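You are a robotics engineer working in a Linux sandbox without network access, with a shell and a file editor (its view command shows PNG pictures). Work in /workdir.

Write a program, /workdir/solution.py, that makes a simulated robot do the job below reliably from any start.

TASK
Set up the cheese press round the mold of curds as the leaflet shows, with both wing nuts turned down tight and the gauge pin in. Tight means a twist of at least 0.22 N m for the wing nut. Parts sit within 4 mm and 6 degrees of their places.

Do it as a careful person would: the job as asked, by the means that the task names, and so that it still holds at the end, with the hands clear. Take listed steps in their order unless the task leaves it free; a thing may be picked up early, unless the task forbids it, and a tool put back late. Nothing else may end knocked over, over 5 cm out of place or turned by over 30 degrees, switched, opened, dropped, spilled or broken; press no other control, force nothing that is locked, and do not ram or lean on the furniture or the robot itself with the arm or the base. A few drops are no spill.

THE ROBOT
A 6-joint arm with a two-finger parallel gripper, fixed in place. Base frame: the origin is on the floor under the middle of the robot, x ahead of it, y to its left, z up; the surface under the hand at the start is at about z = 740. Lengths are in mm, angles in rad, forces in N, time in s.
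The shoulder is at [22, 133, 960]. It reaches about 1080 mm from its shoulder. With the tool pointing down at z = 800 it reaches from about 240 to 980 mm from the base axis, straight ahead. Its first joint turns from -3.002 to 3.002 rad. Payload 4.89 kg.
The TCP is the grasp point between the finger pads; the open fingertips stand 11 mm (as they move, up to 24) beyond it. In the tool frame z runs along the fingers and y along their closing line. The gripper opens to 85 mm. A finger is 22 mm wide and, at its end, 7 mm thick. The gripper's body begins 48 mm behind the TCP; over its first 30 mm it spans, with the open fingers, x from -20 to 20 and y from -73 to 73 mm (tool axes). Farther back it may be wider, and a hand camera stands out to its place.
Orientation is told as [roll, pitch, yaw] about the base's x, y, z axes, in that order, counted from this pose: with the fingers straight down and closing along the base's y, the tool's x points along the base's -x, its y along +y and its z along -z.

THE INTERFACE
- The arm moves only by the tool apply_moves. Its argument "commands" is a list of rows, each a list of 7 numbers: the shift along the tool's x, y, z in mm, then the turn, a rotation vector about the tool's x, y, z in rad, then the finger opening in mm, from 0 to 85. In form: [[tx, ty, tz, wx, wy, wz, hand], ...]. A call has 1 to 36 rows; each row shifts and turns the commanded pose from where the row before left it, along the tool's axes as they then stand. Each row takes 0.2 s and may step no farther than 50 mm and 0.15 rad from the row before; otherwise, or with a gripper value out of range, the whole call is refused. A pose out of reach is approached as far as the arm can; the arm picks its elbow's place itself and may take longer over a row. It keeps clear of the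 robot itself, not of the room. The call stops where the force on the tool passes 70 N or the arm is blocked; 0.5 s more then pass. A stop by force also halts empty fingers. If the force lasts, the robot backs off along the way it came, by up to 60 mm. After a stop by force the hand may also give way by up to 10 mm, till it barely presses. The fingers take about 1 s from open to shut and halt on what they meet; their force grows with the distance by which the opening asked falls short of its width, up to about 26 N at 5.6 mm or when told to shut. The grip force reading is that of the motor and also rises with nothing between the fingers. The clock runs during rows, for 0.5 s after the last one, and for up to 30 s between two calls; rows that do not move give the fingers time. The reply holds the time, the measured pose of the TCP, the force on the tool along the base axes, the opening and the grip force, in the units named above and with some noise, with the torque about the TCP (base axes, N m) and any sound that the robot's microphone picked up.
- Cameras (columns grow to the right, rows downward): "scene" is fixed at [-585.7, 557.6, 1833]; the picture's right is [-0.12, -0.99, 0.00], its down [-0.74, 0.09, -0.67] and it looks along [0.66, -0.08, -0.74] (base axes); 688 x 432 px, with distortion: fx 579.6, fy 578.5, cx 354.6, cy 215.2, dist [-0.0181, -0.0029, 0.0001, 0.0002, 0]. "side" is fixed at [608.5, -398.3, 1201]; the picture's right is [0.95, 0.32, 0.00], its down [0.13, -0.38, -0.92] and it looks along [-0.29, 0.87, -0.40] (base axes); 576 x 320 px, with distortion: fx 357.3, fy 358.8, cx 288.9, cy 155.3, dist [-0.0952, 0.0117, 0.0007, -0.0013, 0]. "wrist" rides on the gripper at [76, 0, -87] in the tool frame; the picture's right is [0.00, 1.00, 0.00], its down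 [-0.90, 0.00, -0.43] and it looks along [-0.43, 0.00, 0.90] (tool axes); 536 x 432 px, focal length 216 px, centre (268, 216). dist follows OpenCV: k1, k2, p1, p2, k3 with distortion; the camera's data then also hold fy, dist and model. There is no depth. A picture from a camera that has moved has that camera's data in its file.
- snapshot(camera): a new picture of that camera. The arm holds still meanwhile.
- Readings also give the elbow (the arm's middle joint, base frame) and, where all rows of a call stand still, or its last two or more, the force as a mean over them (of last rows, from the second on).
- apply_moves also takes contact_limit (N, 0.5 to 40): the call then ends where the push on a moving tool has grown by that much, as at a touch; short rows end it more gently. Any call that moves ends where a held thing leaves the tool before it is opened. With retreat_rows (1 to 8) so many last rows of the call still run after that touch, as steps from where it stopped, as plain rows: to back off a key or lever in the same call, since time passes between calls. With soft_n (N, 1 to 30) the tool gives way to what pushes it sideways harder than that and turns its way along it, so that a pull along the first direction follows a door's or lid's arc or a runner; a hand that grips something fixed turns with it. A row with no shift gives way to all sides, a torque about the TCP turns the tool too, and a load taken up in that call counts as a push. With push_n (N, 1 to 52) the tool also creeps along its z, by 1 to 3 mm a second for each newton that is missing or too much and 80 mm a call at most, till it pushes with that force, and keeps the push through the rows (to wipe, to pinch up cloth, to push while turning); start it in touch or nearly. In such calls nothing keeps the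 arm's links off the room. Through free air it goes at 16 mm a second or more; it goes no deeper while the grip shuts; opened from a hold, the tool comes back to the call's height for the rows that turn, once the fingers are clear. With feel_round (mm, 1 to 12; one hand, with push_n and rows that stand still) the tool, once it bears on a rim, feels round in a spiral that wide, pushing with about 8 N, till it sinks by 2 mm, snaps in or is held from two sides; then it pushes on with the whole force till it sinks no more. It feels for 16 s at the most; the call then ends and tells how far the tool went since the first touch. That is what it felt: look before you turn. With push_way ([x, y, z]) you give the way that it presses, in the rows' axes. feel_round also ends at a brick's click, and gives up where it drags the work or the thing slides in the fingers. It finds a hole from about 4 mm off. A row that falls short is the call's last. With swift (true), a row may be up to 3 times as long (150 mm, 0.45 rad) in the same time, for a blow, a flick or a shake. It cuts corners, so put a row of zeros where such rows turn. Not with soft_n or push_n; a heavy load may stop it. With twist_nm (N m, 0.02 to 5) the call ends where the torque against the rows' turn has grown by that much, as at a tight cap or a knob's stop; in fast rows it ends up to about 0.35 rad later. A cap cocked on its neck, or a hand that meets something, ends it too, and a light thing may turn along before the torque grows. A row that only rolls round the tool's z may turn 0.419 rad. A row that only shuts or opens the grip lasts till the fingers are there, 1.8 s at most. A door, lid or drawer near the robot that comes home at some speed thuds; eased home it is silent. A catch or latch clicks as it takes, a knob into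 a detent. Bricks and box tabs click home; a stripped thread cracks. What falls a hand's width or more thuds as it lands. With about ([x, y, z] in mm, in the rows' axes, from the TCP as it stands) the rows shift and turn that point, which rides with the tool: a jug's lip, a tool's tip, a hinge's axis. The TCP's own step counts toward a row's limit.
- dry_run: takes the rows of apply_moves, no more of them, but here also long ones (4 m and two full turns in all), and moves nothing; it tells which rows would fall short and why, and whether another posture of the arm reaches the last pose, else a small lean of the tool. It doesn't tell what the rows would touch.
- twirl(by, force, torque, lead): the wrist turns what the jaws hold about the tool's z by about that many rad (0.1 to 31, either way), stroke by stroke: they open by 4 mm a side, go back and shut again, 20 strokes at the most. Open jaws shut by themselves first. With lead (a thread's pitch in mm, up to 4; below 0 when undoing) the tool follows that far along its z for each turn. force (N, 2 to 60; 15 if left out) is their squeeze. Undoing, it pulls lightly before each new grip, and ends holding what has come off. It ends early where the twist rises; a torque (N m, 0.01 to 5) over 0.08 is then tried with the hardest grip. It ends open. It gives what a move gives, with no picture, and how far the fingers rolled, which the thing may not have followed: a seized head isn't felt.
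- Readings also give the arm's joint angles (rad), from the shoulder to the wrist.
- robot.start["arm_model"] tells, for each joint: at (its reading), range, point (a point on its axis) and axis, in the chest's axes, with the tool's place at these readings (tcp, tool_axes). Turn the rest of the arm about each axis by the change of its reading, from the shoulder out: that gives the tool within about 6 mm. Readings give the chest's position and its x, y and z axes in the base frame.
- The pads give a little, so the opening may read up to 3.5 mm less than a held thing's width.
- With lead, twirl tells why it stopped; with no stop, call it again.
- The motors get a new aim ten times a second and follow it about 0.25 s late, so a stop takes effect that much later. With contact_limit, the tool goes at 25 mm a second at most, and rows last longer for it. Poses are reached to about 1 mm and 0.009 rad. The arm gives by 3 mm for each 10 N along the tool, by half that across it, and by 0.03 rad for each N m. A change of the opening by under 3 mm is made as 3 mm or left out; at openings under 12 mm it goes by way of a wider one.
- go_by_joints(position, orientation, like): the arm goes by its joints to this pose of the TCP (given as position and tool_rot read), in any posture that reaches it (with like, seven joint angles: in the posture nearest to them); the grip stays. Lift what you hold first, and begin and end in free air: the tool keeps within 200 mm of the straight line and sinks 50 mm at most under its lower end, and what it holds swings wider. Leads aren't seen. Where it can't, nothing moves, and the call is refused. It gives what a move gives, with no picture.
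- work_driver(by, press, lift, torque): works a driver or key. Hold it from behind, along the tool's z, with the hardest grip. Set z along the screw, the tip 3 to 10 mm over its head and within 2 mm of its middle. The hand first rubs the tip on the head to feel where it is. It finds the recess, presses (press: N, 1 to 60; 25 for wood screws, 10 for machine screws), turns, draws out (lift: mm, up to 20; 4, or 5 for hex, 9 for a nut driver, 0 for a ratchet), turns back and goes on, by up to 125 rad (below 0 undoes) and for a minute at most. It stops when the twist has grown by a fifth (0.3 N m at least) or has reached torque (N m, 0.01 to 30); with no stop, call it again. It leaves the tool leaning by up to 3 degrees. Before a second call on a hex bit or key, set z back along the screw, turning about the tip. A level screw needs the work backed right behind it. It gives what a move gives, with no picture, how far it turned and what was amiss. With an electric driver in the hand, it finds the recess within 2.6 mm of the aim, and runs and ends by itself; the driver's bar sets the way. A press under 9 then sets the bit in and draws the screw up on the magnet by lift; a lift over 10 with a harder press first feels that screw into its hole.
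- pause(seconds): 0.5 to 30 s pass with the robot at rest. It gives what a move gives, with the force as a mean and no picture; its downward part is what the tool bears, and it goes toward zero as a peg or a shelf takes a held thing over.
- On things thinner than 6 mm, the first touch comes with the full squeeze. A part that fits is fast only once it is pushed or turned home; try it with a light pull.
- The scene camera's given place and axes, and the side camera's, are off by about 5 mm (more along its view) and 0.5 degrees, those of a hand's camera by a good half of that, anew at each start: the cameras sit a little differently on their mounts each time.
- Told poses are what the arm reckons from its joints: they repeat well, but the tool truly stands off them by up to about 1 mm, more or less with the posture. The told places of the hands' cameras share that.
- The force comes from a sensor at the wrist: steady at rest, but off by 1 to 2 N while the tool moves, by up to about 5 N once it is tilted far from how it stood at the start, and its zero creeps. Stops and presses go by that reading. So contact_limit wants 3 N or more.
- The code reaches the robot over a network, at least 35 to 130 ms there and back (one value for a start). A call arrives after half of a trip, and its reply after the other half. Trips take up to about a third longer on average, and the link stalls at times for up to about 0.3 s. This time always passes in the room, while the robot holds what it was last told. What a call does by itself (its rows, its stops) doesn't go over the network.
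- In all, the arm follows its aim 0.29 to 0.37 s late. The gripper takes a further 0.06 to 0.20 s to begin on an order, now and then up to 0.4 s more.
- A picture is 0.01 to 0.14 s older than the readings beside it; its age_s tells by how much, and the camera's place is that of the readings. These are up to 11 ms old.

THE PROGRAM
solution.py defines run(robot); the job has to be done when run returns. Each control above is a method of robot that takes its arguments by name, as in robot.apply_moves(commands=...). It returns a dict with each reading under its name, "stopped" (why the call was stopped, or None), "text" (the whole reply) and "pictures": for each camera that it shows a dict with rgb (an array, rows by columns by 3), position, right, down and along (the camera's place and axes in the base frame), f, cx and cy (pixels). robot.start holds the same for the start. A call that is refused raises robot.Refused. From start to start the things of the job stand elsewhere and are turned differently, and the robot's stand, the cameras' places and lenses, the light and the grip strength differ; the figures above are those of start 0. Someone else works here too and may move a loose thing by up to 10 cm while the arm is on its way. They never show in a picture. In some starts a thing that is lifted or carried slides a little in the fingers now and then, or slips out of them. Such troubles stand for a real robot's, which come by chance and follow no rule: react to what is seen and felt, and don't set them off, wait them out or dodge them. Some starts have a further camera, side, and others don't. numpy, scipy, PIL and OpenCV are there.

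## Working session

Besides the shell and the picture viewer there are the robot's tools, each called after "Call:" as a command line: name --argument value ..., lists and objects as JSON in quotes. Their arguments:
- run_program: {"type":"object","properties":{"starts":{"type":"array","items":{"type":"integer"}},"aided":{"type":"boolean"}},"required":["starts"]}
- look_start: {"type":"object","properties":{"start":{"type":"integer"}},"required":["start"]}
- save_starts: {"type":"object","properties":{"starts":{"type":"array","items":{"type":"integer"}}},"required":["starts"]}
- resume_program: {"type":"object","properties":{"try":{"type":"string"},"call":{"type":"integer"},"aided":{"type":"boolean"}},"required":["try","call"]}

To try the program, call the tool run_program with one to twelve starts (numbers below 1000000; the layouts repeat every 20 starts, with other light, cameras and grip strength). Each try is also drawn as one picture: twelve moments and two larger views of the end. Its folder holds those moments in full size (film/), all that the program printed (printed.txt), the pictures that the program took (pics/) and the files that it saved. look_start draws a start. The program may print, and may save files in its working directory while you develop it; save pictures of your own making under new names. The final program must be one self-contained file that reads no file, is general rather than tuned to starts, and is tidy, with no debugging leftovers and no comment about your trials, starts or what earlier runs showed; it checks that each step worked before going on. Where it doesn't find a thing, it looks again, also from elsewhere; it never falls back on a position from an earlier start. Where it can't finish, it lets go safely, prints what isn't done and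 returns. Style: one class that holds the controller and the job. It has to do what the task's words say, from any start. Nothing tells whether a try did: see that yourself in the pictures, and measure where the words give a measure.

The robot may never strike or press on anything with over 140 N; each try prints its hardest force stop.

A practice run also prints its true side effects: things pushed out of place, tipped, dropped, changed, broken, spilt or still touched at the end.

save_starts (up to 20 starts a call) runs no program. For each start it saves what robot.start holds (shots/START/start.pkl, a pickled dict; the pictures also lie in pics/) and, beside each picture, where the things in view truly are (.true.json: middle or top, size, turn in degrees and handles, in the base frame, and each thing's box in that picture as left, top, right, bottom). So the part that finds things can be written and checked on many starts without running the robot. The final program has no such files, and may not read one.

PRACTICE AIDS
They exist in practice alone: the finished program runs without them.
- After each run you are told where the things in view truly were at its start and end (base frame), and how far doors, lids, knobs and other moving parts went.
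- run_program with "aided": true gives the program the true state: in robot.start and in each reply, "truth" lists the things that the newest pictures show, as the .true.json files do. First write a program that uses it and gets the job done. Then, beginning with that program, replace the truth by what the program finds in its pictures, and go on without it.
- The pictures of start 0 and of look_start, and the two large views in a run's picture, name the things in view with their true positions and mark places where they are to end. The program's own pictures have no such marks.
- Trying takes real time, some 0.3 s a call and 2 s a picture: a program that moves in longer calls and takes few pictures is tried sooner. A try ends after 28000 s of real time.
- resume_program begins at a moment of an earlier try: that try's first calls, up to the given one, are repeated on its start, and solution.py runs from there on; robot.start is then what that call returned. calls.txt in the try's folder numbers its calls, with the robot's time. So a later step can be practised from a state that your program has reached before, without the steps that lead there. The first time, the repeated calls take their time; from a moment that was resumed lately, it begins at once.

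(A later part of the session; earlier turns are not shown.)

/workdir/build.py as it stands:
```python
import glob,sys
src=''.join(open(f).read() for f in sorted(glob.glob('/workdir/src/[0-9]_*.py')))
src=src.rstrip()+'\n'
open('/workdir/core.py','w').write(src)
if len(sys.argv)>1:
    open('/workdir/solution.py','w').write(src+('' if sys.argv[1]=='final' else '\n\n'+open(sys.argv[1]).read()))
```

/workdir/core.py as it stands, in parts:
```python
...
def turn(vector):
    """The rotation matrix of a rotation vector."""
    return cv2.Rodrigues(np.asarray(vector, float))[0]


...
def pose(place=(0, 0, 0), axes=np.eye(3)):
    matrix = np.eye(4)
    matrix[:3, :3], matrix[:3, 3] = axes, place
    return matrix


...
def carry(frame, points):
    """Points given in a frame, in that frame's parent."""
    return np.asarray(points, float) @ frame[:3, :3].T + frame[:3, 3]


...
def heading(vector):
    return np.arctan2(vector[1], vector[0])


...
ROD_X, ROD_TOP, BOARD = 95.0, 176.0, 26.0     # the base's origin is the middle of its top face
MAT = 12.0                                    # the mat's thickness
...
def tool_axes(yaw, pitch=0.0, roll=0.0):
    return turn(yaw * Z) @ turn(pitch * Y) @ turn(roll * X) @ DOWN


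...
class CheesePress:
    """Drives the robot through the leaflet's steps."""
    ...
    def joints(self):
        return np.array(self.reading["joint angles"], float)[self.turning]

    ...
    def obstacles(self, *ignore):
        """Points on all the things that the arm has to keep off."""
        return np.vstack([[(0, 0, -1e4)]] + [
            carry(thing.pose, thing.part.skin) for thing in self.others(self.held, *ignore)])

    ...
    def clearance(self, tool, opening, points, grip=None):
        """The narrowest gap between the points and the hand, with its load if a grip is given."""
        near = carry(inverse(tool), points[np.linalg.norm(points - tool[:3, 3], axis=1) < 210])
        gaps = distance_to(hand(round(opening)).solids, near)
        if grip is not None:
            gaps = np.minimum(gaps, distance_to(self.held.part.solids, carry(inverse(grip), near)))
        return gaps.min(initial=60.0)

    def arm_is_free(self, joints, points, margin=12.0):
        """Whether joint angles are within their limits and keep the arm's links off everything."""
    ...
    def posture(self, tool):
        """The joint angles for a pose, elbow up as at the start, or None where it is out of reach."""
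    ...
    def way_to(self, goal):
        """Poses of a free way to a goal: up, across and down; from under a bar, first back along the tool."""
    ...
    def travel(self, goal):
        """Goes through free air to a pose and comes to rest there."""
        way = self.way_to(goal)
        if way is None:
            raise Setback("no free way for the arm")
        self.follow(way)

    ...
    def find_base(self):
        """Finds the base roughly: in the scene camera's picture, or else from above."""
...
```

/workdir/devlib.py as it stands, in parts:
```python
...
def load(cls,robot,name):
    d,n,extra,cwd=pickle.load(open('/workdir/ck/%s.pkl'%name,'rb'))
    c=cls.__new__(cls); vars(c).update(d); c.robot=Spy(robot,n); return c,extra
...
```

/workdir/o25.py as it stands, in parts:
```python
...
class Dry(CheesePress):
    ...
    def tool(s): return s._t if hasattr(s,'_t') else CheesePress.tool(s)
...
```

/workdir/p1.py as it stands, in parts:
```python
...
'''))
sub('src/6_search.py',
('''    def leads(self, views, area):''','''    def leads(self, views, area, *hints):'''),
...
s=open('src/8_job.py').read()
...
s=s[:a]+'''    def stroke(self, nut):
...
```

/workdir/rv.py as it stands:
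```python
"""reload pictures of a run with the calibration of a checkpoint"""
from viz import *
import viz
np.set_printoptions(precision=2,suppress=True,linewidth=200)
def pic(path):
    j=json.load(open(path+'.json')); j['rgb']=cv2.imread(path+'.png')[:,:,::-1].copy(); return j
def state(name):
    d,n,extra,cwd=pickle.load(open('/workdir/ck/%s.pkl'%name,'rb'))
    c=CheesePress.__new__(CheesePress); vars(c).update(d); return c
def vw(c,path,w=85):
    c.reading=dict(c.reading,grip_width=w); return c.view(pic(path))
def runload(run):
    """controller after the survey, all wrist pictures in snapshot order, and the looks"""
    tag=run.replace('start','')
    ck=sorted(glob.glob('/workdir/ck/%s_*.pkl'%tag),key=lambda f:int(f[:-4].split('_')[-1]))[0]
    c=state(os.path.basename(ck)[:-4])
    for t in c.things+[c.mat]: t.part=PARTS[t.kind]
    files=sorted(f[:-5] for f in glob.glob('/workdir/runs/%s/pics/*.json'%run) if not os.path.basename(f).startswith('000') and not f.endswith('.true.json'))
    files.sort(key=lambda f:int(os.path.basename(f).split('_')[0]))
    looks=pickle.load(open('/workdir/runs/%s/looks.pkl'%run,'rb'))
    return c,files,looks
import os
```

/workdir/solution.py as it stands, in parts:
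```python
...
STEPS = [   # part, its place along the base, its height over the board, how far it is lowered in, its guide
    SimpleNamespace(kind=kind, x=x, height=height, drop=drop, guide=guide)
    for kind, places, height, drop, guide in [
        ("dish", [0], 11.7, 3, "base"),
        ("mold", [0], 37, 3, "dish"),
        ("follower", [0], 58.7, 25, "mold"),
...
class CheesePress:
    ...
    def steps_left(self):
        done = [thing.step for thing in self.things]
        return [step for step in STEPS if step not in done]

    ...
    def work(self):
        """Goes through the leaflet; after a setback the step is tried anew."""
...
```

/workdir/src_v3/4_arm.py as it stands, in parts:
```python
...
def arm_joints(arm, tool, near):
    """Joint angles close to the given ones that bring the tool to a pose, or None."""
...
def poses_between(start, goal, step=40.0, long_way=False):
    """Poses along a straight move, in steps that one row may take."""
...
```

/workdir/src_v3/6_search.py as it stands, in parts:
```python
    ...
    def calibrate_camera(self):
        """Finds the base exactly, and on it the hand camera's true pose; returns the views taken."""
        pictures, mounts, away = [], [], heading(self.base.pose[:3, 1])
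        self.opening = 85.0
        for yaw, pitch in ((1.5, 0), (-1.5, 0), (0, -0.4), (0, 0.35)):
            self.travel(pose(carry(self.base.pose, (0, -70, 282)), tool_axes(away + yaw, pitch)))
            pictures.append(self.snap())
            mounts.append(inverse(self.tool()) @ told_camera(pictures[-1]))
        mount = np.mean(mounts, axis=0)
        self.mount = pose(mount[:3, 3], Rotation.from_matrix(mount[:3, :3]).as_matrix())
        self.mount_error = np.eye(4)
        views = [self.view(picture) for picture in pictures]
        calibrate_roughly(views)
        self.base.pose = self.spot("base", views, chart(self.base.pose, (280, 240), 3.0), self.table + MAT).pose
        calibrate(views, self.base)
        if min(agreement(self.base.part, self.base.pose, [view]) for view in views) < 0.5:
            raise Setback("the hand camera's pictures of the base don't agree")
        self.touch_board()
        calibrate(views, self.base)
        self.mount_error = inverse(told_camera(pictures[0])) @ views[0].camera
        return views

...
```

View /workdir/runs/046_start5108/film.png

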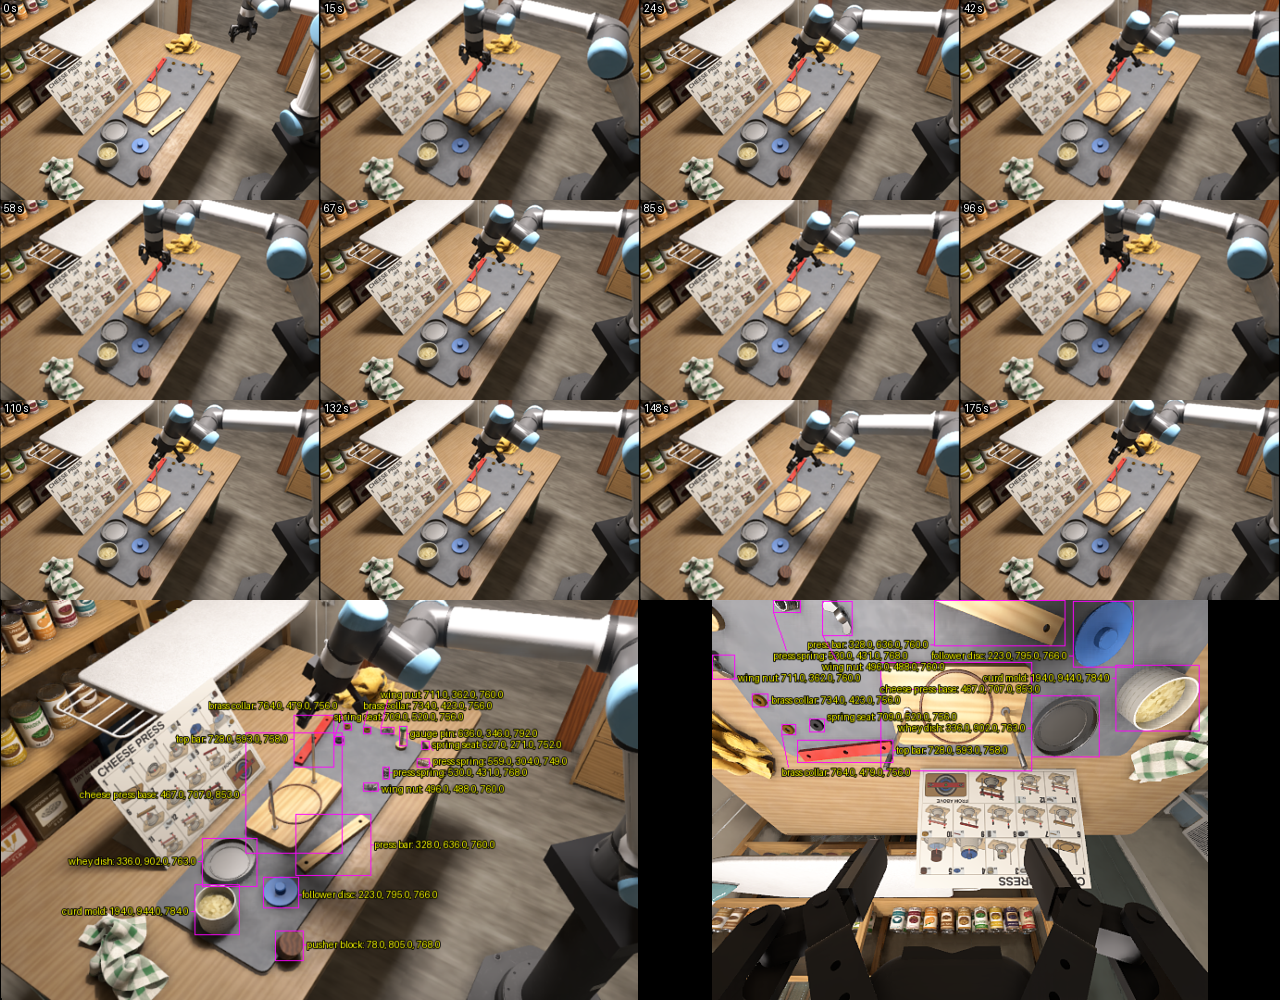

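View /workdir/runs/046_start5006/film.png

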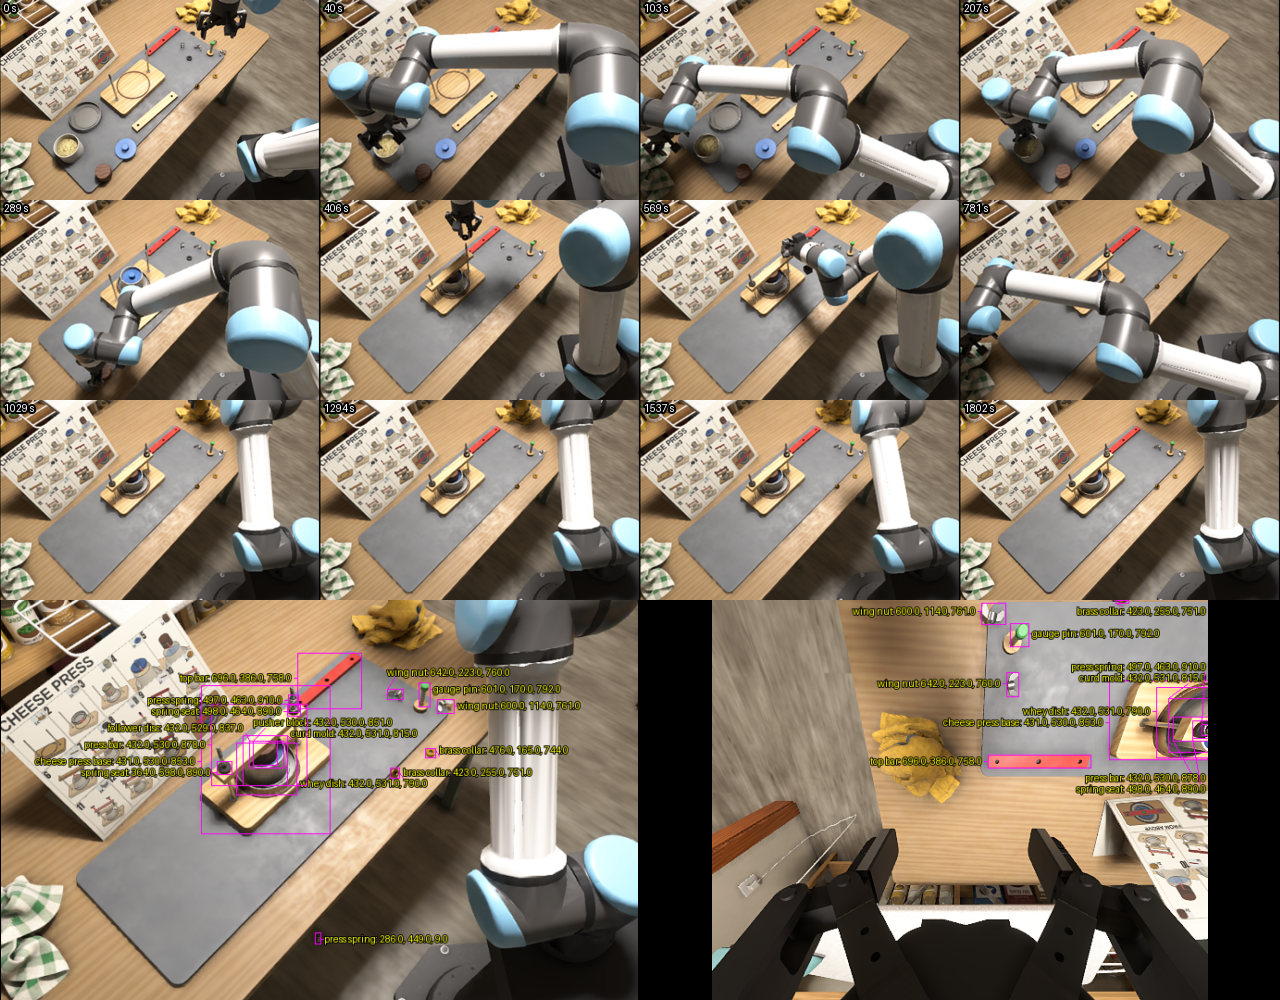

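```bash
cd /workdir; nproc; python3 - <<'E'
import glob,os,collections,time
b=collections.defaultdict(list)
for d in glob.glob('runs/0*_start*'):
    b[os.path.basename(d)[:3]].append(d)
for k in sorted(b):
    if k<'030':continue
    t=[os.path.getmtime(f) for d in b[k] for f in glob.glob(d+'/*')]
    print(k,len(b[k]),time.strftime('%H:%M',time.gmtime(min(t))),time.strftime('%H:%M',time.gmtime(max(t))),[time.strftime('%H:%M',time.gmtime(os.path.getmtime(d+'/calls.txt'))) for d in b[k] if os.path.exists(d+'/calls.txt')], [sum(1 for _ in open(d+'/calls.txt')) for d in b[k] if os.path.exists(d+'/calls.txt')][:3])
E
ls -l --time-style=full-iso final_v*.py; sed -n 1,60p src/5_control.py; cat o25.py | head -40
```

```text
2
030 4 00:00 22:39 ['00:00', '00:00', '00:00', '00:00'] [662, 961, 404]
031 4 00:00 01:28 ['00:00', '00:00', '00:00', '00:00'] [623, 716, 604]
032 4 00:00 03:19 ['00:00', '00:00', '00:00', '00:00'] [635, 658, 607]
033 4 00:00 05:24 ['00:00', '00:00', '00:00', '00:00'] [603, 688, 643]
034 4 00:00 07:09 ['00:00', '00:00', '00:00', '00:00'] [679, 652, 707]
035 1 00:00 08:06 ['00:00'] [184]
036 1 00:00 08:21 ['00:00'] [387]
037 1 00:00 08:29 ['00:00'] [246]
038 1 00:00 08:37 ['00:00'] [301]
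039 4 00:00 09:49 ['00:00', '00:00', '00:00', '00:00'] [601, 589, 609]
040 4 00:00 10:56 ['00:00', '00:00', '00:00', '00:00'] [615, 785, 723]
041 4 00:00 12:08 ['00:00', '00:00', '00:00', '00:00'] [631, 584, 850]
042 8 00:00 13:24 ['00:00', '00:00', '00:00', '00:00', '00:00', '00:00', '00:00', '00:00'] [650, 716, 584]
043 12 00:00 14:36 ['00:00', '00:00', '00:00', '00:00', '00:00', '00:00', '00:00', '00:00', '00:00', '00:00', '00:00', '00:00'] [698, 558, 608]
044 4 00:00 14:57 ['00:00', '00:00', '00:00', '00:00'] [147, 166, 95]
045 12 00:00 16:08 ['00:00', '00:00', '00:00', '00:00', '00:00', '00:00', '00:00', '00:00', '00:00', '00:00', '00:00', '00:00'] [521, 301, 394]
046 12 00:00 17:22 ['00:00', '00:00', '00:00', '00:00', '00:00', '00:00', '00:00', '00:00', '00:00', '00:00', '00:00', '00:00'] [600, 634, 705]
-rw-r--r-- 1 agent agent 88387 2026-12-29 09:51:17.177022444 +0000 final_v1.py
-rw-r--r-- 1 agent agent 88441 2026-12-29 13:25:48.489606078 +0000 final_v2.py
-rw-r--r-- 1 agent agent 90320 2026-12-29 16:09:22.856736575 +0000 final_v3.py

# ---------------------------------------------------------------------------- the controller and the job

class CheesePress:
    """Drives the robot through the leaflet's steps."""

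    def __init__(self, robot):
        self.robot, self.reading = robot, robot.start
        model = robot.start["arm_model"]
        self.turning = [i for i, axis in enumerate(model["axis"]) if any(axis)]
        at, limits, points, axes = (np.array(model[key], float)[self.turning]
                                    for key in ("at", "range", "point", "axis"))
        self.arm = SimpleNamespace(
            at=at, limits=limits, points=points, axes=unit(axes),
            chest=pose(robot.start["chest position"], np.transpose(robot.start["chest axes"])),
            tool=pose(model["tcp"], Rotation.from_matrix(np.transpose(model["tool_axes"])).as_matrix()))
        self.opening = 85.0             # as last asked for
        self.table = 740.0              # the height of the table's top
        self.base = self.mat = None
        self.things = []                # all that is known to stand about
        self.held = self.grip = None    # the thing in the fingers, and its pose in the tool frame
        self.width = 0.0                # the opening that was read on taking it
        self.failed = []                # tool poses of grasps that didn't work
        self.vantages = [(0, 0), (70, 70), (70, -70)]
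        self.mount = inverse(self.tool()) @ told_camera(robot.start["pictures"]["wrist"])
        self.mount_error = np.eye(4)

    # ------------------------------------------------------------------------ moving

    def tool(self):
        roll, pitch, yaw = self.reading["tool_rot"]
        return pose(self.reading["position"], tool_axes(yaw, pitch, roll))

    def joints(self):
        return np.array(self.reading["joint angles"], float)[self.turning]

    def force(self):
        return np.array(self.reading.get("mean force", self.reading["ft_force"]))

    def send(self, poses, rest=0, **options):
        """Runs through poses, then stands still for some rows; tells why the call stopped, if it did."""
        rows, last = [], self.tool()
        for target in poses:
            step = inverse(last) @ target
            rows.append(np.r_[step[:3, 3], rotvec(step), self.opening].round(6).tolist())
            last = target
        rows += [[0.0] * 6 + [float(self.opening)]] * rest
        for first in range(0, len(rows), 36):
            self.reading = self.robot.apply_moves(commands=rows[first:first + 36], **options)
            notes = [key for key in self.reading if "out of reach" in key or "leant on" in key]
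            stop = self.reading["stopped"] or "; ".join(notes)
            if stop:
                return stop
        return None

    def follow(self, poses):
        """Runs through poses in free air and comes to rest."""
        stop = self.send(poses, rest=1)
        if stop:
            raise Setback(stop)
"""kinematic dry run of the whole job on a layout's true places"""
from rv import *
import sys,time
class Dry(CheesePress):
    def send(s,poses,rest=0,**o):
        j=s.joints()
        for p in poses:
            j=arm_joints(s.arm,p,j)
            if j is None: return 'out of reach'
            if not s.within_limits(j,0.0): s.notes.append('LIMIT')
        if poses:
            s._t=poses[-1]; J=np.zeros(7); J[s.turning]=j; s.reading=dict(s.reading,**{'joint angles':J}); s.rows+=len(poses)
        s.reading=dict(s.reading,grip_width=s.width if s.held else s.opening)
    def tool(s): return s._t if hasattr(s,'_t') else CheesePress.tool(s)
    def view(s,p=None): return None
    def find(s,kind):
        t=next(t for t in s.known(kind) if not t.step); n=len(s.look_at(t.pose[:3,3]))
        if n<3: s.notes.append('looks%d'%n)
        s.things=s.others(t)+[t]; return t
    def pick(s,t,g):
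        s.failed.append(g.tool); s.opening=g.opening; s.travel(g.tool@pose(-STANDOFF*Z)); s.follow([g.tool]); s.failed.pop()
        s.held,s.grip,s.width=t,inverse(g.tool)@t.pose,g.width; s.follow([shifted(g.tool,30*(-g.tool[:3,2] if s.clearance(shifted(g.tool,30*Z),g.width,s.obstacles())<1 else Z))])
        if g.cost>0.6: s.notes.append('cost%.1f/w%.0f'%(g.cost,g.width))
    def lay_aside(s):
        s.notes.append('ASIDE'); t=s.held; CheesePress.lay_aside(s)
        if t.kind in SMALL:
            a=t.pose[:3,2]; up=abs(a[2])>.7 and (a[2]>0 or t.kind!='nut') or t.kind in RINGS
            f=pose(t.pose[:3,3]*(1,1,0),turn(heading(t.pose[:3,0])*Z))@RESTING[t.kind][0] if up else pose(t.pose[:3,3]*(1,1,0),turn((heading(a)+np.pi/2)*Z))@resting(8.5,90)[0]
            t.pose=shifted(f,s.mat.pose[2,3]*Z)
    def push_clear(s,t): r=CheesePress.push_clear(s,t); s.notes.append('PUSH%d'%r); return r
    def feel(s,by,*a):
        if s.held and by[2]<-15: by=by*10/16
        s.shift(by); return False
    def study_grip(s,v,o): return s.grip,False
    def shows_press(s,v): return True
    def study_slot(s,*a): pass
    def lower(s,slot,p):
        s.follow([shifted(p.tool,p.short*Z)]); s.slot_=slot
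        if p.short>3 or p.tool[2,2]>-0.95: s.notes.append("short%.0f/z%.1f/w%.0f"%(p.short,p.tool[2,2],arm_pose(s.arm,s.joints())[1][3][2]))
    def check(s,t,slot):
```

```bash
cd /workdir; cat runs/046_start5108/pics/000_wrist.json; echo; cat runs/046_start5108/pics/010_wrist.json; ls shots | tr '\n' ' '; cat mock.py | head -60; sed -n 125,142p src/5_control.py
```

```text
{"position": [497.1, 172.1, 1097.6], "right": [0.002, 1.0, 0.0001], "down": [0.9025, -0.0018, 0.4306], "along": [0.4306, -0.0007, -0.9025], "f": 215.9, "cx": 268.0, "cy": 216.0, "age_s": 0.129}
{"position": [351.0, 598.4, 1108.5], "right": [-0.7022, 0.712, 0.0006], "down": [0.4727, 0.4656, 0.7481], "along": [0.5323, 0.5257, -0.6636], "f": 215.9, "cx": 268.0, "cy": 216.0, "age_s": 0.107}0 1 10 11 12 13 14 15 16 17 18 19 2 3 4 5 6 7 8 9 """kinematic stand-in for the robot, for turning the nuts"""
from core import *
import devlib,pickle
class Mock:
    class Refused(Exception): pass
    def __init__(s,c): s.c=c; s.T=c.tool(); s.j=c.joints(); s.w=85; s.t=0; s.turn={}; s.lag=0; s.n=0
    def apply_moves(s,commands,twist_nm=None,contact_limit=None):
        assert 1<=len(commands)<=36; stop=None; s.n+=1; M=M0=getattr(s,'M',0)
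        for r in commands:
            r=np.array(r); only=not r[:5].any()
            assert np.linalg.norm(r[:3])<=50 and np.linalg.norm(r[3:6])<=(0.419 if not r[3:5].any() else 0.15),r
            if abs(max(r[6],16.6)-s.w)>1 and not r[:6].any(): s.t+=0.5
            s.w=max(r[6],16.6); s.T=s.T@pose(r[:3],turn(r[3:6])); s.j=arm_joints(s.c.arm,s.T,s.j); s.t+=.2
            assert abs(s.j[5])<3.054
            if s.w<17:
                k=round(s.T[0,3]/50); s.turn[k]=s.turn.get(k,0)+r[5]; a=s.turn[k]-10*np.pi
                M=0.03 if a<-7 else 0.2 if a<0.54 else 0.2+11*(a-0.54)
                if twist_nm and M-M0>twist_nm: stop='twist'; s.turn[k]-=0.04; M=0.1; break
            else: M=0
        s.t+=.65; s.M=M
        R=s.T[:3,:3]@DOWN.T; y,p,r=Rotation.from_matrix(R).as_euler('ZYX'); J=np.zeros(7); J[s.c.turning]=s.j
        return {'position':s.T[:3,3].copy(),'tool_rot':[r,p,y],'joint angles':J,'torque':[0,0,M],'ft_force':[0,0,0],'grip_width':s.w,'stopped':stop}
d=pickle.load(open('ck/021_637.pkl','rb'))[0]; c=CheesePress.__new__(CheesePress); vars(c).update(d); c.robot=Mock(c)
for n in c.known('nut'): n.turned=0; n.stiff=n.tight=False
while any(not n.tight for n in c.known('nut')):
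    c.advance(); print([round(n.turned,2) for n in c.known('nut')],round(c.robot.t),c.robot.n,c.robot.M)
            gaps = np.minimum(gaps, distance_to(self.held.part.solids, carry(inverse(grip), near)))
        return gaps.min(initial=60.0)

    def arm_is_free(self, joints, points, margin=12.0):
        """Whether joint angles are within their limits and keep the arm's links off everything."""
        if not self.within_limits(joints):
            return False
        middles, radii = arm_balls(self.arm, joints)
        lowest = (middles[:, 2] - radii).min() - margin
        high = points[points[:, 2] > lowest]
        too_near = len(high) and (cKDTree(high).query(middles)[0] < radii + margin).any()
        return lowest > self.table + MAT and not too_near

    def within_limits(self, joints, margin=0.02):
        """Also keeps the wrist from lining up, and the elbow from folding it into the robot's body."""
        return joints is not None and bool(
            ((joints > self.arm.limits[:, 0] + margin) & (joints < self.arm.limits[:, 1] - margin)).all()
            and abs(np.sin(joints[4])) > 0.25 and joints[2] < 2.72 - 2 * margin)
```

Call:
save_starts --starts '[5108]'

```text
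shots/5108: start.pkl, pics/000_scene.true.json, pics/000_wrist.true.json, pics/000_side.true.json
```

```bash
cd /workdir; sed -n 40,80p o25.py; cat tdev.py; cat > o50.py <<'E'
from core import *
import pickle,json
st=pickle.load(open('shots/5108/start.pkl','rb'))
class R: start=st
c=CheesePress(R)
print(c.arm.chest[:3,3],c.arm.points[:2])
base=pose((467,707,740+MAT+BOARD),turn(-np.pi/4*Z)); away=heading(base[:3,1])
for yaw,pitch in ((1.5,0),(-1.5,0),(0,-.4),(0,.35)):
    print(yaw,pitch,[c.posture(pose(carry(base,(0,-70-b,282)),tool_axes(away+yaw,pitch))) is not None for b in (0,10,20,30,60,90)])
E
timeout 60 python3 o50.py
```

```text
    def check(s,t,slot):
        n=len(s.look_at(slot.pose[:3,3],((0,55),(0,-55)))); t.pose=levelled(pose(slot.pose[:3,3],t.pose[:3,:3]))
        if n<2: s.notes.append('checks%d'%n)
    def stroke(s,nut): nut.turned+=np.pi; nut.tight=nut.turned>RUN; s.reading['grip_width']=99
    def roll(s,*a,**k): pass
def setup(n,flip=0):
    st=pickle.load(open('shots/%d/start.pkl'%n,'rb')); T=json.load(open('shots/%d/all.json'%n))
    c=Dry(SimpleNamespace(start=st,Refused=KeyError)); c.rows=0
    b=T[0]; c.base=make_thing('base',facing_away(pose(np.array(b['centre'])-75*Z,turn(np.radians(b['yaw'])*Z))))
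    c.mat=make_thing('mat',c.base.pose@pose((0,-35.3,-26)))
    c.things=[c.base,make_thing("leaflet", c.mat.pose @ pose((-110, 195, -MAT), turn(-0.52 * X)))]
    for x in T[1:]:
        k=NAMES[x['name']]; p=np.array(x['centre']); A=turn(np.radians(x['yaw'])*Z)
        if k=='pin': p=p+33.2*Z; c.things.append(make_thing('stand',pose(p-66*Z)))
        if k in LARGE and x['tilt']>3:
            l=carry(inverse(c.mat.pose),p); out=c.mat.pose[:3,:3]@(np.sign(l[0])*X if abs(l[0])-420>abs(l[1])-160 else np.sign(l[1])*Y)
            A=turn(np.radians(x['tilt'])*np.cross(Z,out))@A
        elif x['tilt']>3: A=A@turn(np.radians(x['tilt'])*X*(1-2*flip))
        c.things.append(make_thing(k,pose(p,A)))
    c.things.sort(key=lambda t:-t.pose[:3,3]@c.base.pose[:3,0])
    return c
if __name__=='__main__':
  for n in map(int,sys.argv[1:]):
    c=setup(n); out=[]; t0=time.time(); bad=0
    while c.steps_left() and bad<2:
        c.notes=[]; k=c.steps_left()[0].kind
        try: c.advance()
        except Setback as e: c.notes.append('SETBACK %s'%e); bad+=1; c.held=c.grip=None
        if c.notes: out.append('%s: %s'%(k,' '.join(c.notes)))
    print(n,'%.0fs'%(time.time()-t0),c.rows,' | '.join(out),flush=True)
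import sys; sys.path.insert(0,"/workdir")
import devlib
def run(robot):
    devlib.drive(globals(),robot,limit=9500,most=14)
[-0.000e+00 -2.000e-01  9.603e+02] [[ 60.    0.    0. ]
 [ 49.9 137.6   0. ]]
1.5 0 [True, True, True, True, True, True]
-1.5 0 [True, True, True, True, True, True]
0 -0.4 [True, True, True, True, True, True]
0 0.35 [True, True, True, True, True, True]
```

```bash
cd /workdir; awk '{t=$2} t>520 && t<700' runs/046_start5006/calls.txt | awk '{printf "%s:%s:%s ",$1,$2,substr($4,1,1)}'; echo; awk '$4=="snapshot"{n++; if($2>520&&$2<700) printf "%d(%s) ",n,$2}' runs/046_start5006/calls.txt; echo; ls runs/046_start5006/pics | grep png | tr '\n' ' ' | cut -c1-2500
```

```text
274:521.6:a 275:526.5:a 276:526.5:s 277:528.2:a 278:528.2:s 279:531.1:a 280:531.2:s 281:533.2:a 282:533.2:s 283:536.8:a 284:536.9:s 285:538.1:a 286:539.0:a 287:540.1:a 288:541.0:a 289:542.6:a 290:543.7:a 291:544.6:a 292:546.0:a 293:547.1:a 294:548.0:a 295:549.5:a 296:550.4:a 297:551.5:a 298:552.4:a 299:554.1:a 300:555.0:a 301:556.1:a 302:557.0:a 303:558.6:a 304:559.5:a 305:560.6:a 306:561.5:a 307:562.9:a 308:564.0:a 309:565.4:a 310:566.6:a 311:568.9:a 312:569.8:a 313:570.9:a 314:572.6:a 315:573.5:a 316:574.6:a 317:576.4:a 318:577.3:a 319:578.4:a 320:580.8:a 321:581.7:a 322:582.8:a 323:583.7:a 324:587.0:a 325:587.9:a 326:589.0:a 327:591.8:a 328:592.7:a 329:593.8:a 330:597.2:a 331:598.1:a 332:599.2:a 333:600.1:a 334:603.4:a 335:604.4:a 336:605.5:a 337:606.4:a 338:609.6:a 339:610.5:a 340:611.6:a 341:612.5:a 342:615.9:a 343:617.2:a 344:618.5:a 345:622.6:a 346:622.7:s 347:624.3:a 348:624.4:s 349:625.7:a 350:627.6:a 351:630.9:a 352:630.9:s 353:632.5:a 354:632.6:s 355:634.4:a 356:634.4:s 357:638.9:a 358:638.9:s 359:641.9:a 360:643.0:a 361:643.9:a 362:646.2:a 363:647.5:a 364:649.4:a 365:653.0:a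 366:653.1:s 367:654.3:a 368:655.2:a 369:656.3:a 370:662.6:a 371:663.7:a 372:665.0:a 373:666.4:a 374:666.5:s 375:668.0:a 376:668.1:s 377:670.0:a 378:670.1:s 379:671.7:a 380:671.8:s 381:673.5:a 382:673.6:s 383:678.6:a 384:678.6:s 385:680.4:a 386:680.5:s 387:682.5:a 388:682.6:s 389:684.8:a 390:684.9:s 391:686.8:a 392:686.9:s 393:695.1:a 394:695.2:s 
82(526.5) 83(528.2) 84(531.2) 85(533.2) 86(536.9) 87(622.7) 88(624.4) 89(630.9) 90(632.6) 91(634.4) 92(638.9) 93(653.1) 94(666.5) 95(668.1) 96(670.1) 97(671.8) 98(673.6) 99(678.6) 100(680.5) 101(682.6) 102(684.9) 103(686.9) 104(695.2) 
000_scene.png 000_side.png 000_wrist.png 002_scene.png 005_wrist.png 008_wrist.png 010_wrist.png 013_wrist.png 020_wrist.png 022_wrist.png 024_wrist.png 027_wrist.png 029_wrist.png 032_wrist.png 034_wrist.png 037_wrist.png 040_wrist.png 042_wrist.png 045_wrist.png 048_wrist.png 050_wrist.png 052_wrist.png 055_wrist.png 057_wrist.png 059_wrist.png 062_wrist.png 064_wrist.png 066_wrist.png 069_wrist.png 078_wrist.png 081_wrist.png 083_wrist.png 091_wrist.png 093_wrist.png 096_wrist.png 098_wrist.png 100_wrist.png 102_wrist.png 110_wrist.png 113_wrist.png 122_wrist.png 125_wrist.png 127_wrist.png 129_wrist.png 131_wrist.png 133_wrist.png 141_wrist.png 143_wrist.png 151_wrist.png 154_wrist.png 156_wrist.png 158_wrist.png 160_wrist.png 162_wrist.png 171_wrist.png 173_wrist.png 175_wrist.png 184_wrist.png 186_wrist.png 188_wrist.png 191_wrist.png 193_wrist.png 195_wrist.png 204_wrist.png 217_wrist.png 219_wrist.png 221_wrist.png 223_wrist.png 226_wrist.png 228_wrist.png 239_wrist.png 248_wrist.png 250_wrist.png 253_wrist.png 255_wrist.png 257_wrist.png 259_wrist.png 269_wrist.png 290_wrist.png 292_wrist.png 294_wrist.png 296_wrist.png 298_wrist.png 300_wrist.png 311_wrist.png 313_wrist.png 315_wrist.png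 317_wrist.png 319_wrist.png 384_wrist.png 386_wrist.png 391_wrist.png 393_wrist.png 395_wrist.png 397_wrist.png 405_wrist.png 414_wrist.png 416_wrist.png 418_wrist.png 420_wrist.png 422_wrist.png 424_wrist.png 426_wrist.png 428_wrist.png 430_wrist.png 432_wrist.png 434_wrist.png 437_wrist.png 439_wrist.png 441_wrist.png 443_wrist.png 445_wrist.png 447_wrist.png 450_wrist.png 452_wrist.png 454_wrist.png 456_wrist.png 458_wrist.png 460_wrist.png 463_wrist.png 465_wrist.png 467_wrist.png 469_wrist.png 471_wrist.png 473_wrist.png 476_wrist.png 478_wrist.png 480_wrist.png 482_wrist.png 484_wrist.png 487_wrist.png 489_wrist.png 491_wrist.png 495_wrist.png 497_wrist.png 499_wrist.png 501_wrist.png 503_wrist.png 505_wrist.png 508_wrist.png 510_wrist.png 512_wrist.png 514_wrist.png 516_wrist.png 518_wrist.png 520_wrist.png 523_wrist.png 525_wrist.png 527_wrist.png 529_wrist.png 531_wrist.png 533_wrist.png 535_wrist.png 538_wrist.png 540_wrist.png 542_wrist.png 544_wrist.png 546_wrist.png 548_wrist.png 550_wrist.png 552_wrist.png 554_wrist.png 557_wrist.png 559_wrist.png 561_wrist.png 563_wrist.png 565_wrist.png 567_wrist.png 571_wrist.png 573_wrist.png 575_wrist.png 579_wrist.png 581_wrist.png 583_wrist.png 585_wrist.png 587_wrist.png 589_wrist.png 591_wrist.png 593_wrist
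```

```bash
cd /workdir; cat > o51.py <<'E'
from o25 import *
import cv2
st=pickle.load(open('shots/5108/start.pkl','rb'))
c=Dry(SimpleNamespace(start=st,Refused=KeyError)); c.rows=0; c.notes=[]
pic=dict(st['pictures']['scene']); pic['rgb']=cv2.imread('runs/046_start5108/pics/002_scene.png')[...,::-1].copy()
c.snap=lambda camera='wrist':pic
c.view=lambda p=None:None
c.find_base(); print(c.base.pose[:3,3],np.degrees(heading(c.base.pose[:3,0])))
away=heading(c.base.pose[:3,1])
for yaw,pitch in ((1.5,0),(-1.5,0),(0,-.4),(0,.35)):
    tools=[pose(carry(c.base.pose,(0,-70-b,282)),tool_axes(away+yaw,pitch)) for b in (0,10,20,30,60,90)]
    print(yaw,pitch,[(c.posture(t) is not None,bool(c.way_to(t))) for t in tools], c.posture(tools[0]))
    try: c.travel(tools[0])
    except Setback as e:
        print(e); pts=c.obstacles(); j=c.joints()
        print('gaps',c.clearance(c.tool(),85,pts),c.clearance(tools[0],85,pts), c.tool()[2,3])
        for t in poses_between(c.tool(),tools[0]):
            j=arm_joints(c.arm,t,j); print(None if j is None else j.round(2),c.arm_is_free(j,pts,6.),c.clearance(t,85,pts))
            if j is None: break
E
timeout 100 python3 o51.py; sed -n 1,57p src/4_arm.py | grep -n -A22 "def arm_joints"; cat runs/046_start5108/pics/005_wrist.json runs/046_start5108/pics/008_wrist.json; grep -n "def drive" -A45 devlib.py
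```

```text
[475.61 720.35 778.  ] -45.13968102123655
1.5 0 [(True, True), (True, True), (True, True), (True, True), (True, True), (True, True)] [ 0.9   0.66  0.9   1.56  1.57 -1.39]
-1.5 0 [(True, True), (True, True), (True, True), (True, True), (True, True), (True, True)] [0.9  0.66 0.9  1.56 1.57 1.61]
0 -0.4 [(True, True), (True, True), (True, True), (True, True), (True, True), (True, True)] [0.91 0.46 1.36 2.22 1.62 0.12]
0 0.35 [(False, False), (True, True), (True, True), (True, True), (True, True), (True, True)] None
no free way for the arm
gaps 60.0 60.0 1060.0001069985688
[0.91 0.51 1.23 2.01 1.6  0.12] True 60.0
[0.9  0.57 1.09 1.81 1.59 0.12] True 60.0
[0.9  0.64 0.93 1.6  1.57 0.11] True 60.0
[0.89 0.74 0.74 1.38 1.56 0.11] True 60.0
[0.89 0.87 0.49 1.13 1.55 0.1 ] True 60.0
None False 60.0
19:def arm_joints(arm, tool, near):
20-    """Joint angles close to the given ones that bring the tool to a pose, or None."""
21-    joints = np.array(near, float)
22-    for _ in range(30):
23-        reached, points, axes = arm_pose(arm, joints)
24-        rotation = cv2.Rodrigues(tool[:3, :3] @ reached[:3, :3].T)[0].ravel()
25-        miss = np.r_[(tool[:3, 3] - reached[:3, 3]) / 400, rotation]
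26-        if abs(miss).max() < 1e-3:
27-            return joints
28-        rates = np.c_[np.cross(axes, reached[:3, 3] - points) / 400, axes].T
29-        step = np.linalg.solve(rates.T @ rates + 1e-4 * np.eye(6), rates.T @ miss)
30-        joints += step / max(1, abs(step).max() / 0.4)
31-    return None
32-
33-
34-def arm_balls(arm, joints):
35-    """Middles and radii of balls that cover the forearm and the wrist."""
36-    _, points, axes = arm_pose(arm, joints)
37-    links = [(points[2], points[3] + 40 * unit(points[3] - points[2]), 44), (points[3] + 50 * axes[3], points[4], 46),
38-             (points[4] + 25 * axes[4], points[5] - 100 * axes[5], 46), (points[5] - 140 * axes[5], points[5], 46)]
39-    along = np.linspace(0, 1, 9)[:, None]
40-    return (np.vstack([a + along * (b - a) for a, b, _ in links]),
41-            np.repeat([radius for _, _, radius in links], len(along)))
{"position": [475.1, 612.5, 1144.5], "right": [-0.7588, -0.6513, -0.0013], "down": [-0.588, 0.6842, 0.4315], "along": [-0.2801, 0.3281, -0.9022], "f": 215.9, "cx": 268.0, "cy": 216.0, "age_s": 0.129}{"position": [368.2, 720.5, 1144.5], "right": [0.6561, 0.7547, 0.0019], "down": [0.6808, -0.5929, 0.4301], "along": [0.3257, -0.2809, -0.9027], "f": 215.9, "cx": 268.0, "cy": 216.0, "age_s": 0.103}88:def drive(G,robot,ck=None,prepare=None,spec={},limit=6300,most=14):
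89-    """run the job with logging and a checkpoint after each step; ck resumes from one"""
90-    cls=G['CheesePress']; G=dict(G,near_truth=near_truth,time=time,T0=T0)
91-    watch(cls,dict(SPEC,**spec),G); record(cls)
92-    advance=cls.advance; tag=os.path.basename(os.getcwd()).replace('start',''); trouble=[]
93-    def stepped(c):
94-        if time.time()-T0>limit or len(trouble)>=most or sum('nowhere' in str(e) for e in trouble)>=3: raise TimeoutError
95-        try: advance(c)
96-        except Exception as e:
97-            trouble.append(e)
98-            if not isinstance(e,G['Setback']): log(traceback.format_exc()); print('BUG',repr(e))
99-            raise G['Setback'](str(e))
100-        keep(c,'%s_%d'%(tag,c.robot.n))
101-    cls.advance=stepped
102-    if ck:
103-        c,_=load(cls,robot,ck); c.reading=robot.start if 'position' in robot.start else c.reading
104-        for t in c.things+[c.mat]: t.part=G['PARTS'][t.kind]
105-    else: c=cls(Spy(robot))
106-    if prepare: prepare(c)
107-    try: c.work()
108-    except TimeoutError: print('CUT OFF at',c.steps_left()[0].kind)
109-    print('real %.0f s, cpu %.0f s, setbacks'%(time.time()-T0,time.process_time()),[str(e)[:60] for e in trouble])
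110-def keep(c,name):
111-    d={k:v for k,v in vars(c).items() if k!='robot'}
112-    d['reading']={k:v for k,v in d['reading'].items() if k!='pictures'}
113-    pickle.dump((d,c.robot.n,{},os.getcwd()),open('/workdir/ck/%s.pkl'%name,'wb'))
114-
115-def record(cls):
116-    """note which snapshots each look took, for analysis offline"""
117-    look=cls.look_at; looks=[]
118-    def noted(c,place,*a,**k):
119-        first=len(c.robot.shots); views=look(c,place,*a,**k)
120-        looks.append(dict(by=sys._getframe(1).f_code.co_name,place=np.array(place),shots=list(range(first,len(c.robot.shots))),n=c.robot.n,truth=c.robot.truth,
121-                          things=[(t.kind,t.pose.copy()) for t in c.things]))
122-        pickle.dump(looks,open('looks.pkl','wb')); return views
123-    cls.look_at=noted
```

```bash
cd /workdir; python3 - <<'E'
import cv2,numpy as np
ims=[cv2.imread('runs/046_start5006/pics/%s_wrist.png'%n) for n in ('311','313','315','317','319','384')]
cv2.imwrite('m5006.png',np.vstack([np.hstack(ims[:3]),np.hstack(ims[3:])]))
E
```

```text
(no output)
```

View /workdir/m5006.png

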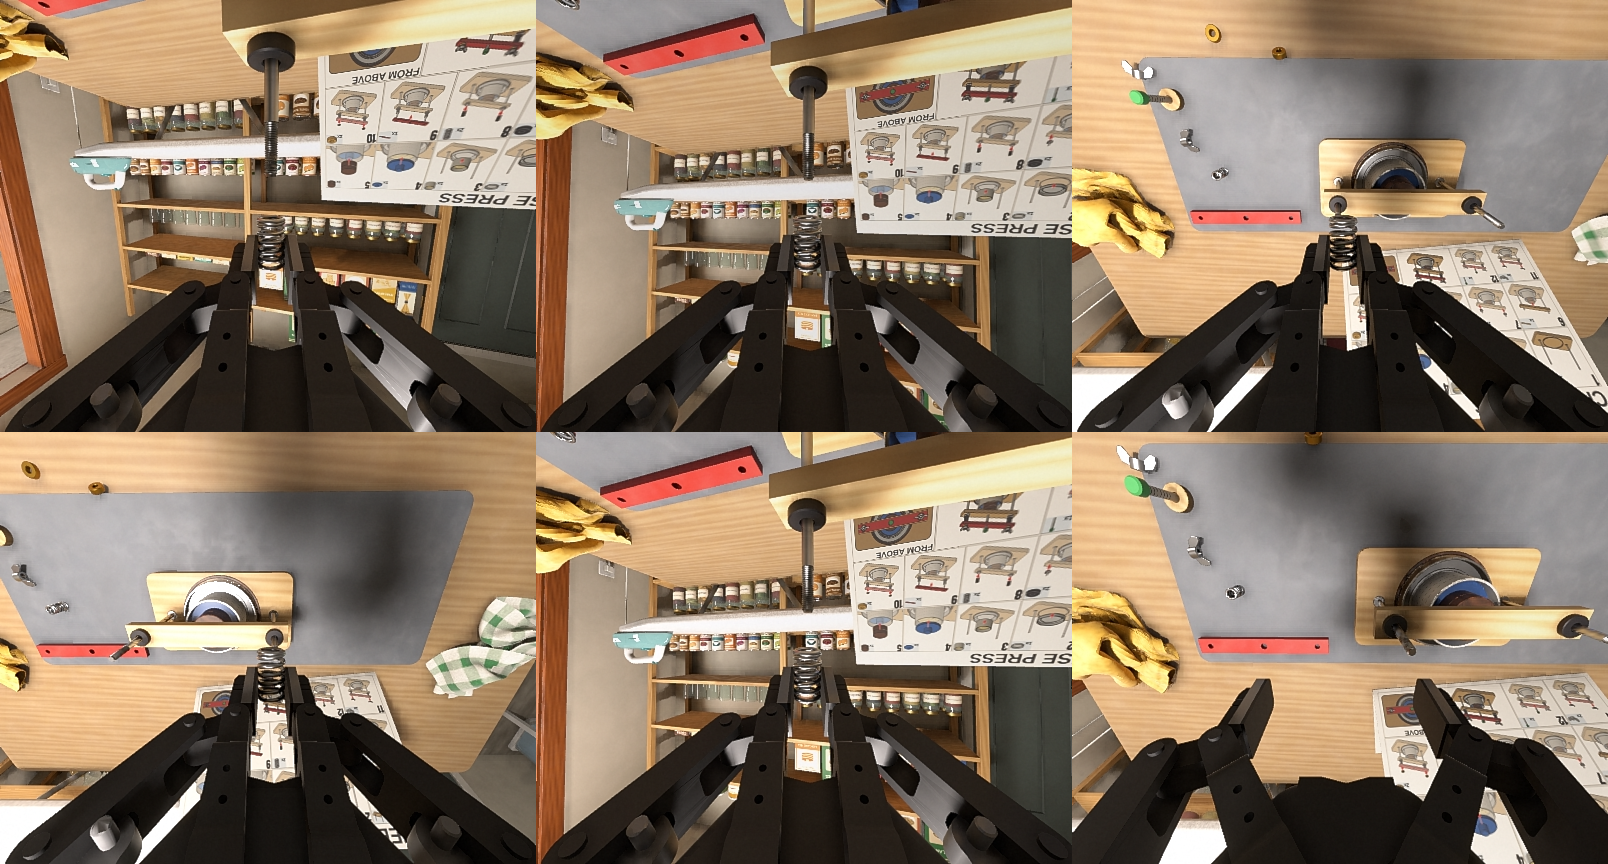

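```bash
cd /workdir; python3 - <<'E'
p='src/6_search.py'; s=open(p).read()
old="""            self.travel(pose(carry(self.base.pose, (0, -70, 282)), tool_axes(away + yaw, pitch)))
"""
new="""            tools = [pose(carry(self.base.pose, (0, -nearer, 282)), tool_axes(away + yaw, pitch))
                     for nearer in (70, 100, 130, 160)]
            self.travel(next(filter(self.way_to, tools), tools[0]))
"""
assert s.count(old)==1
open(p,'w').write(s.replace(old,new))
E
python3 build.py final; cp solution.py final_v4.py; diff final_v3.py final_v4.py
cat > t14.py <<'E'
import sys, time; sys.path.insert(0, "/workdir")
import devlib
def run(robot):
    began, send, advance = time.time(), CheesePress.send, CheesePress.advance
    def timed(c, *a, **k):
        if time.time() - began > 720: raise TimeoutError
        return send(c, *a, **k)
    def stepped(c):
        advance(c)
        print("left", len(c.steps_left()), "base", c.base.pose[:3, 3].round(1), "things", len(c.things), "real", round(time.time() - began))
        if len(c.steps_left()) < len(STEPS): raise TimeoutError
    CheesePress.send, CheesePress.advance = timed, stepped
    try: CheesePress(robot).work()
    except TimeoutError: print("shortened on purpose")
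E
python3 build.py t14.py; python3 -c "import solution"
```

```text
1046c1046,1048
<             self.travel(pose(carry(self.base.pose, (0, -70, 282)), tool_axes(away + yaw, pitch)))
---
>             tools = [pose(carry(self.base.pose, (0, -nearer, 282)), tool_axes(away + yaw, pitch))
>                      for nearer in (70, 100, 130, 160)]
>             self.travel(next(filter(self.way_to, tools), tools[0]))
```

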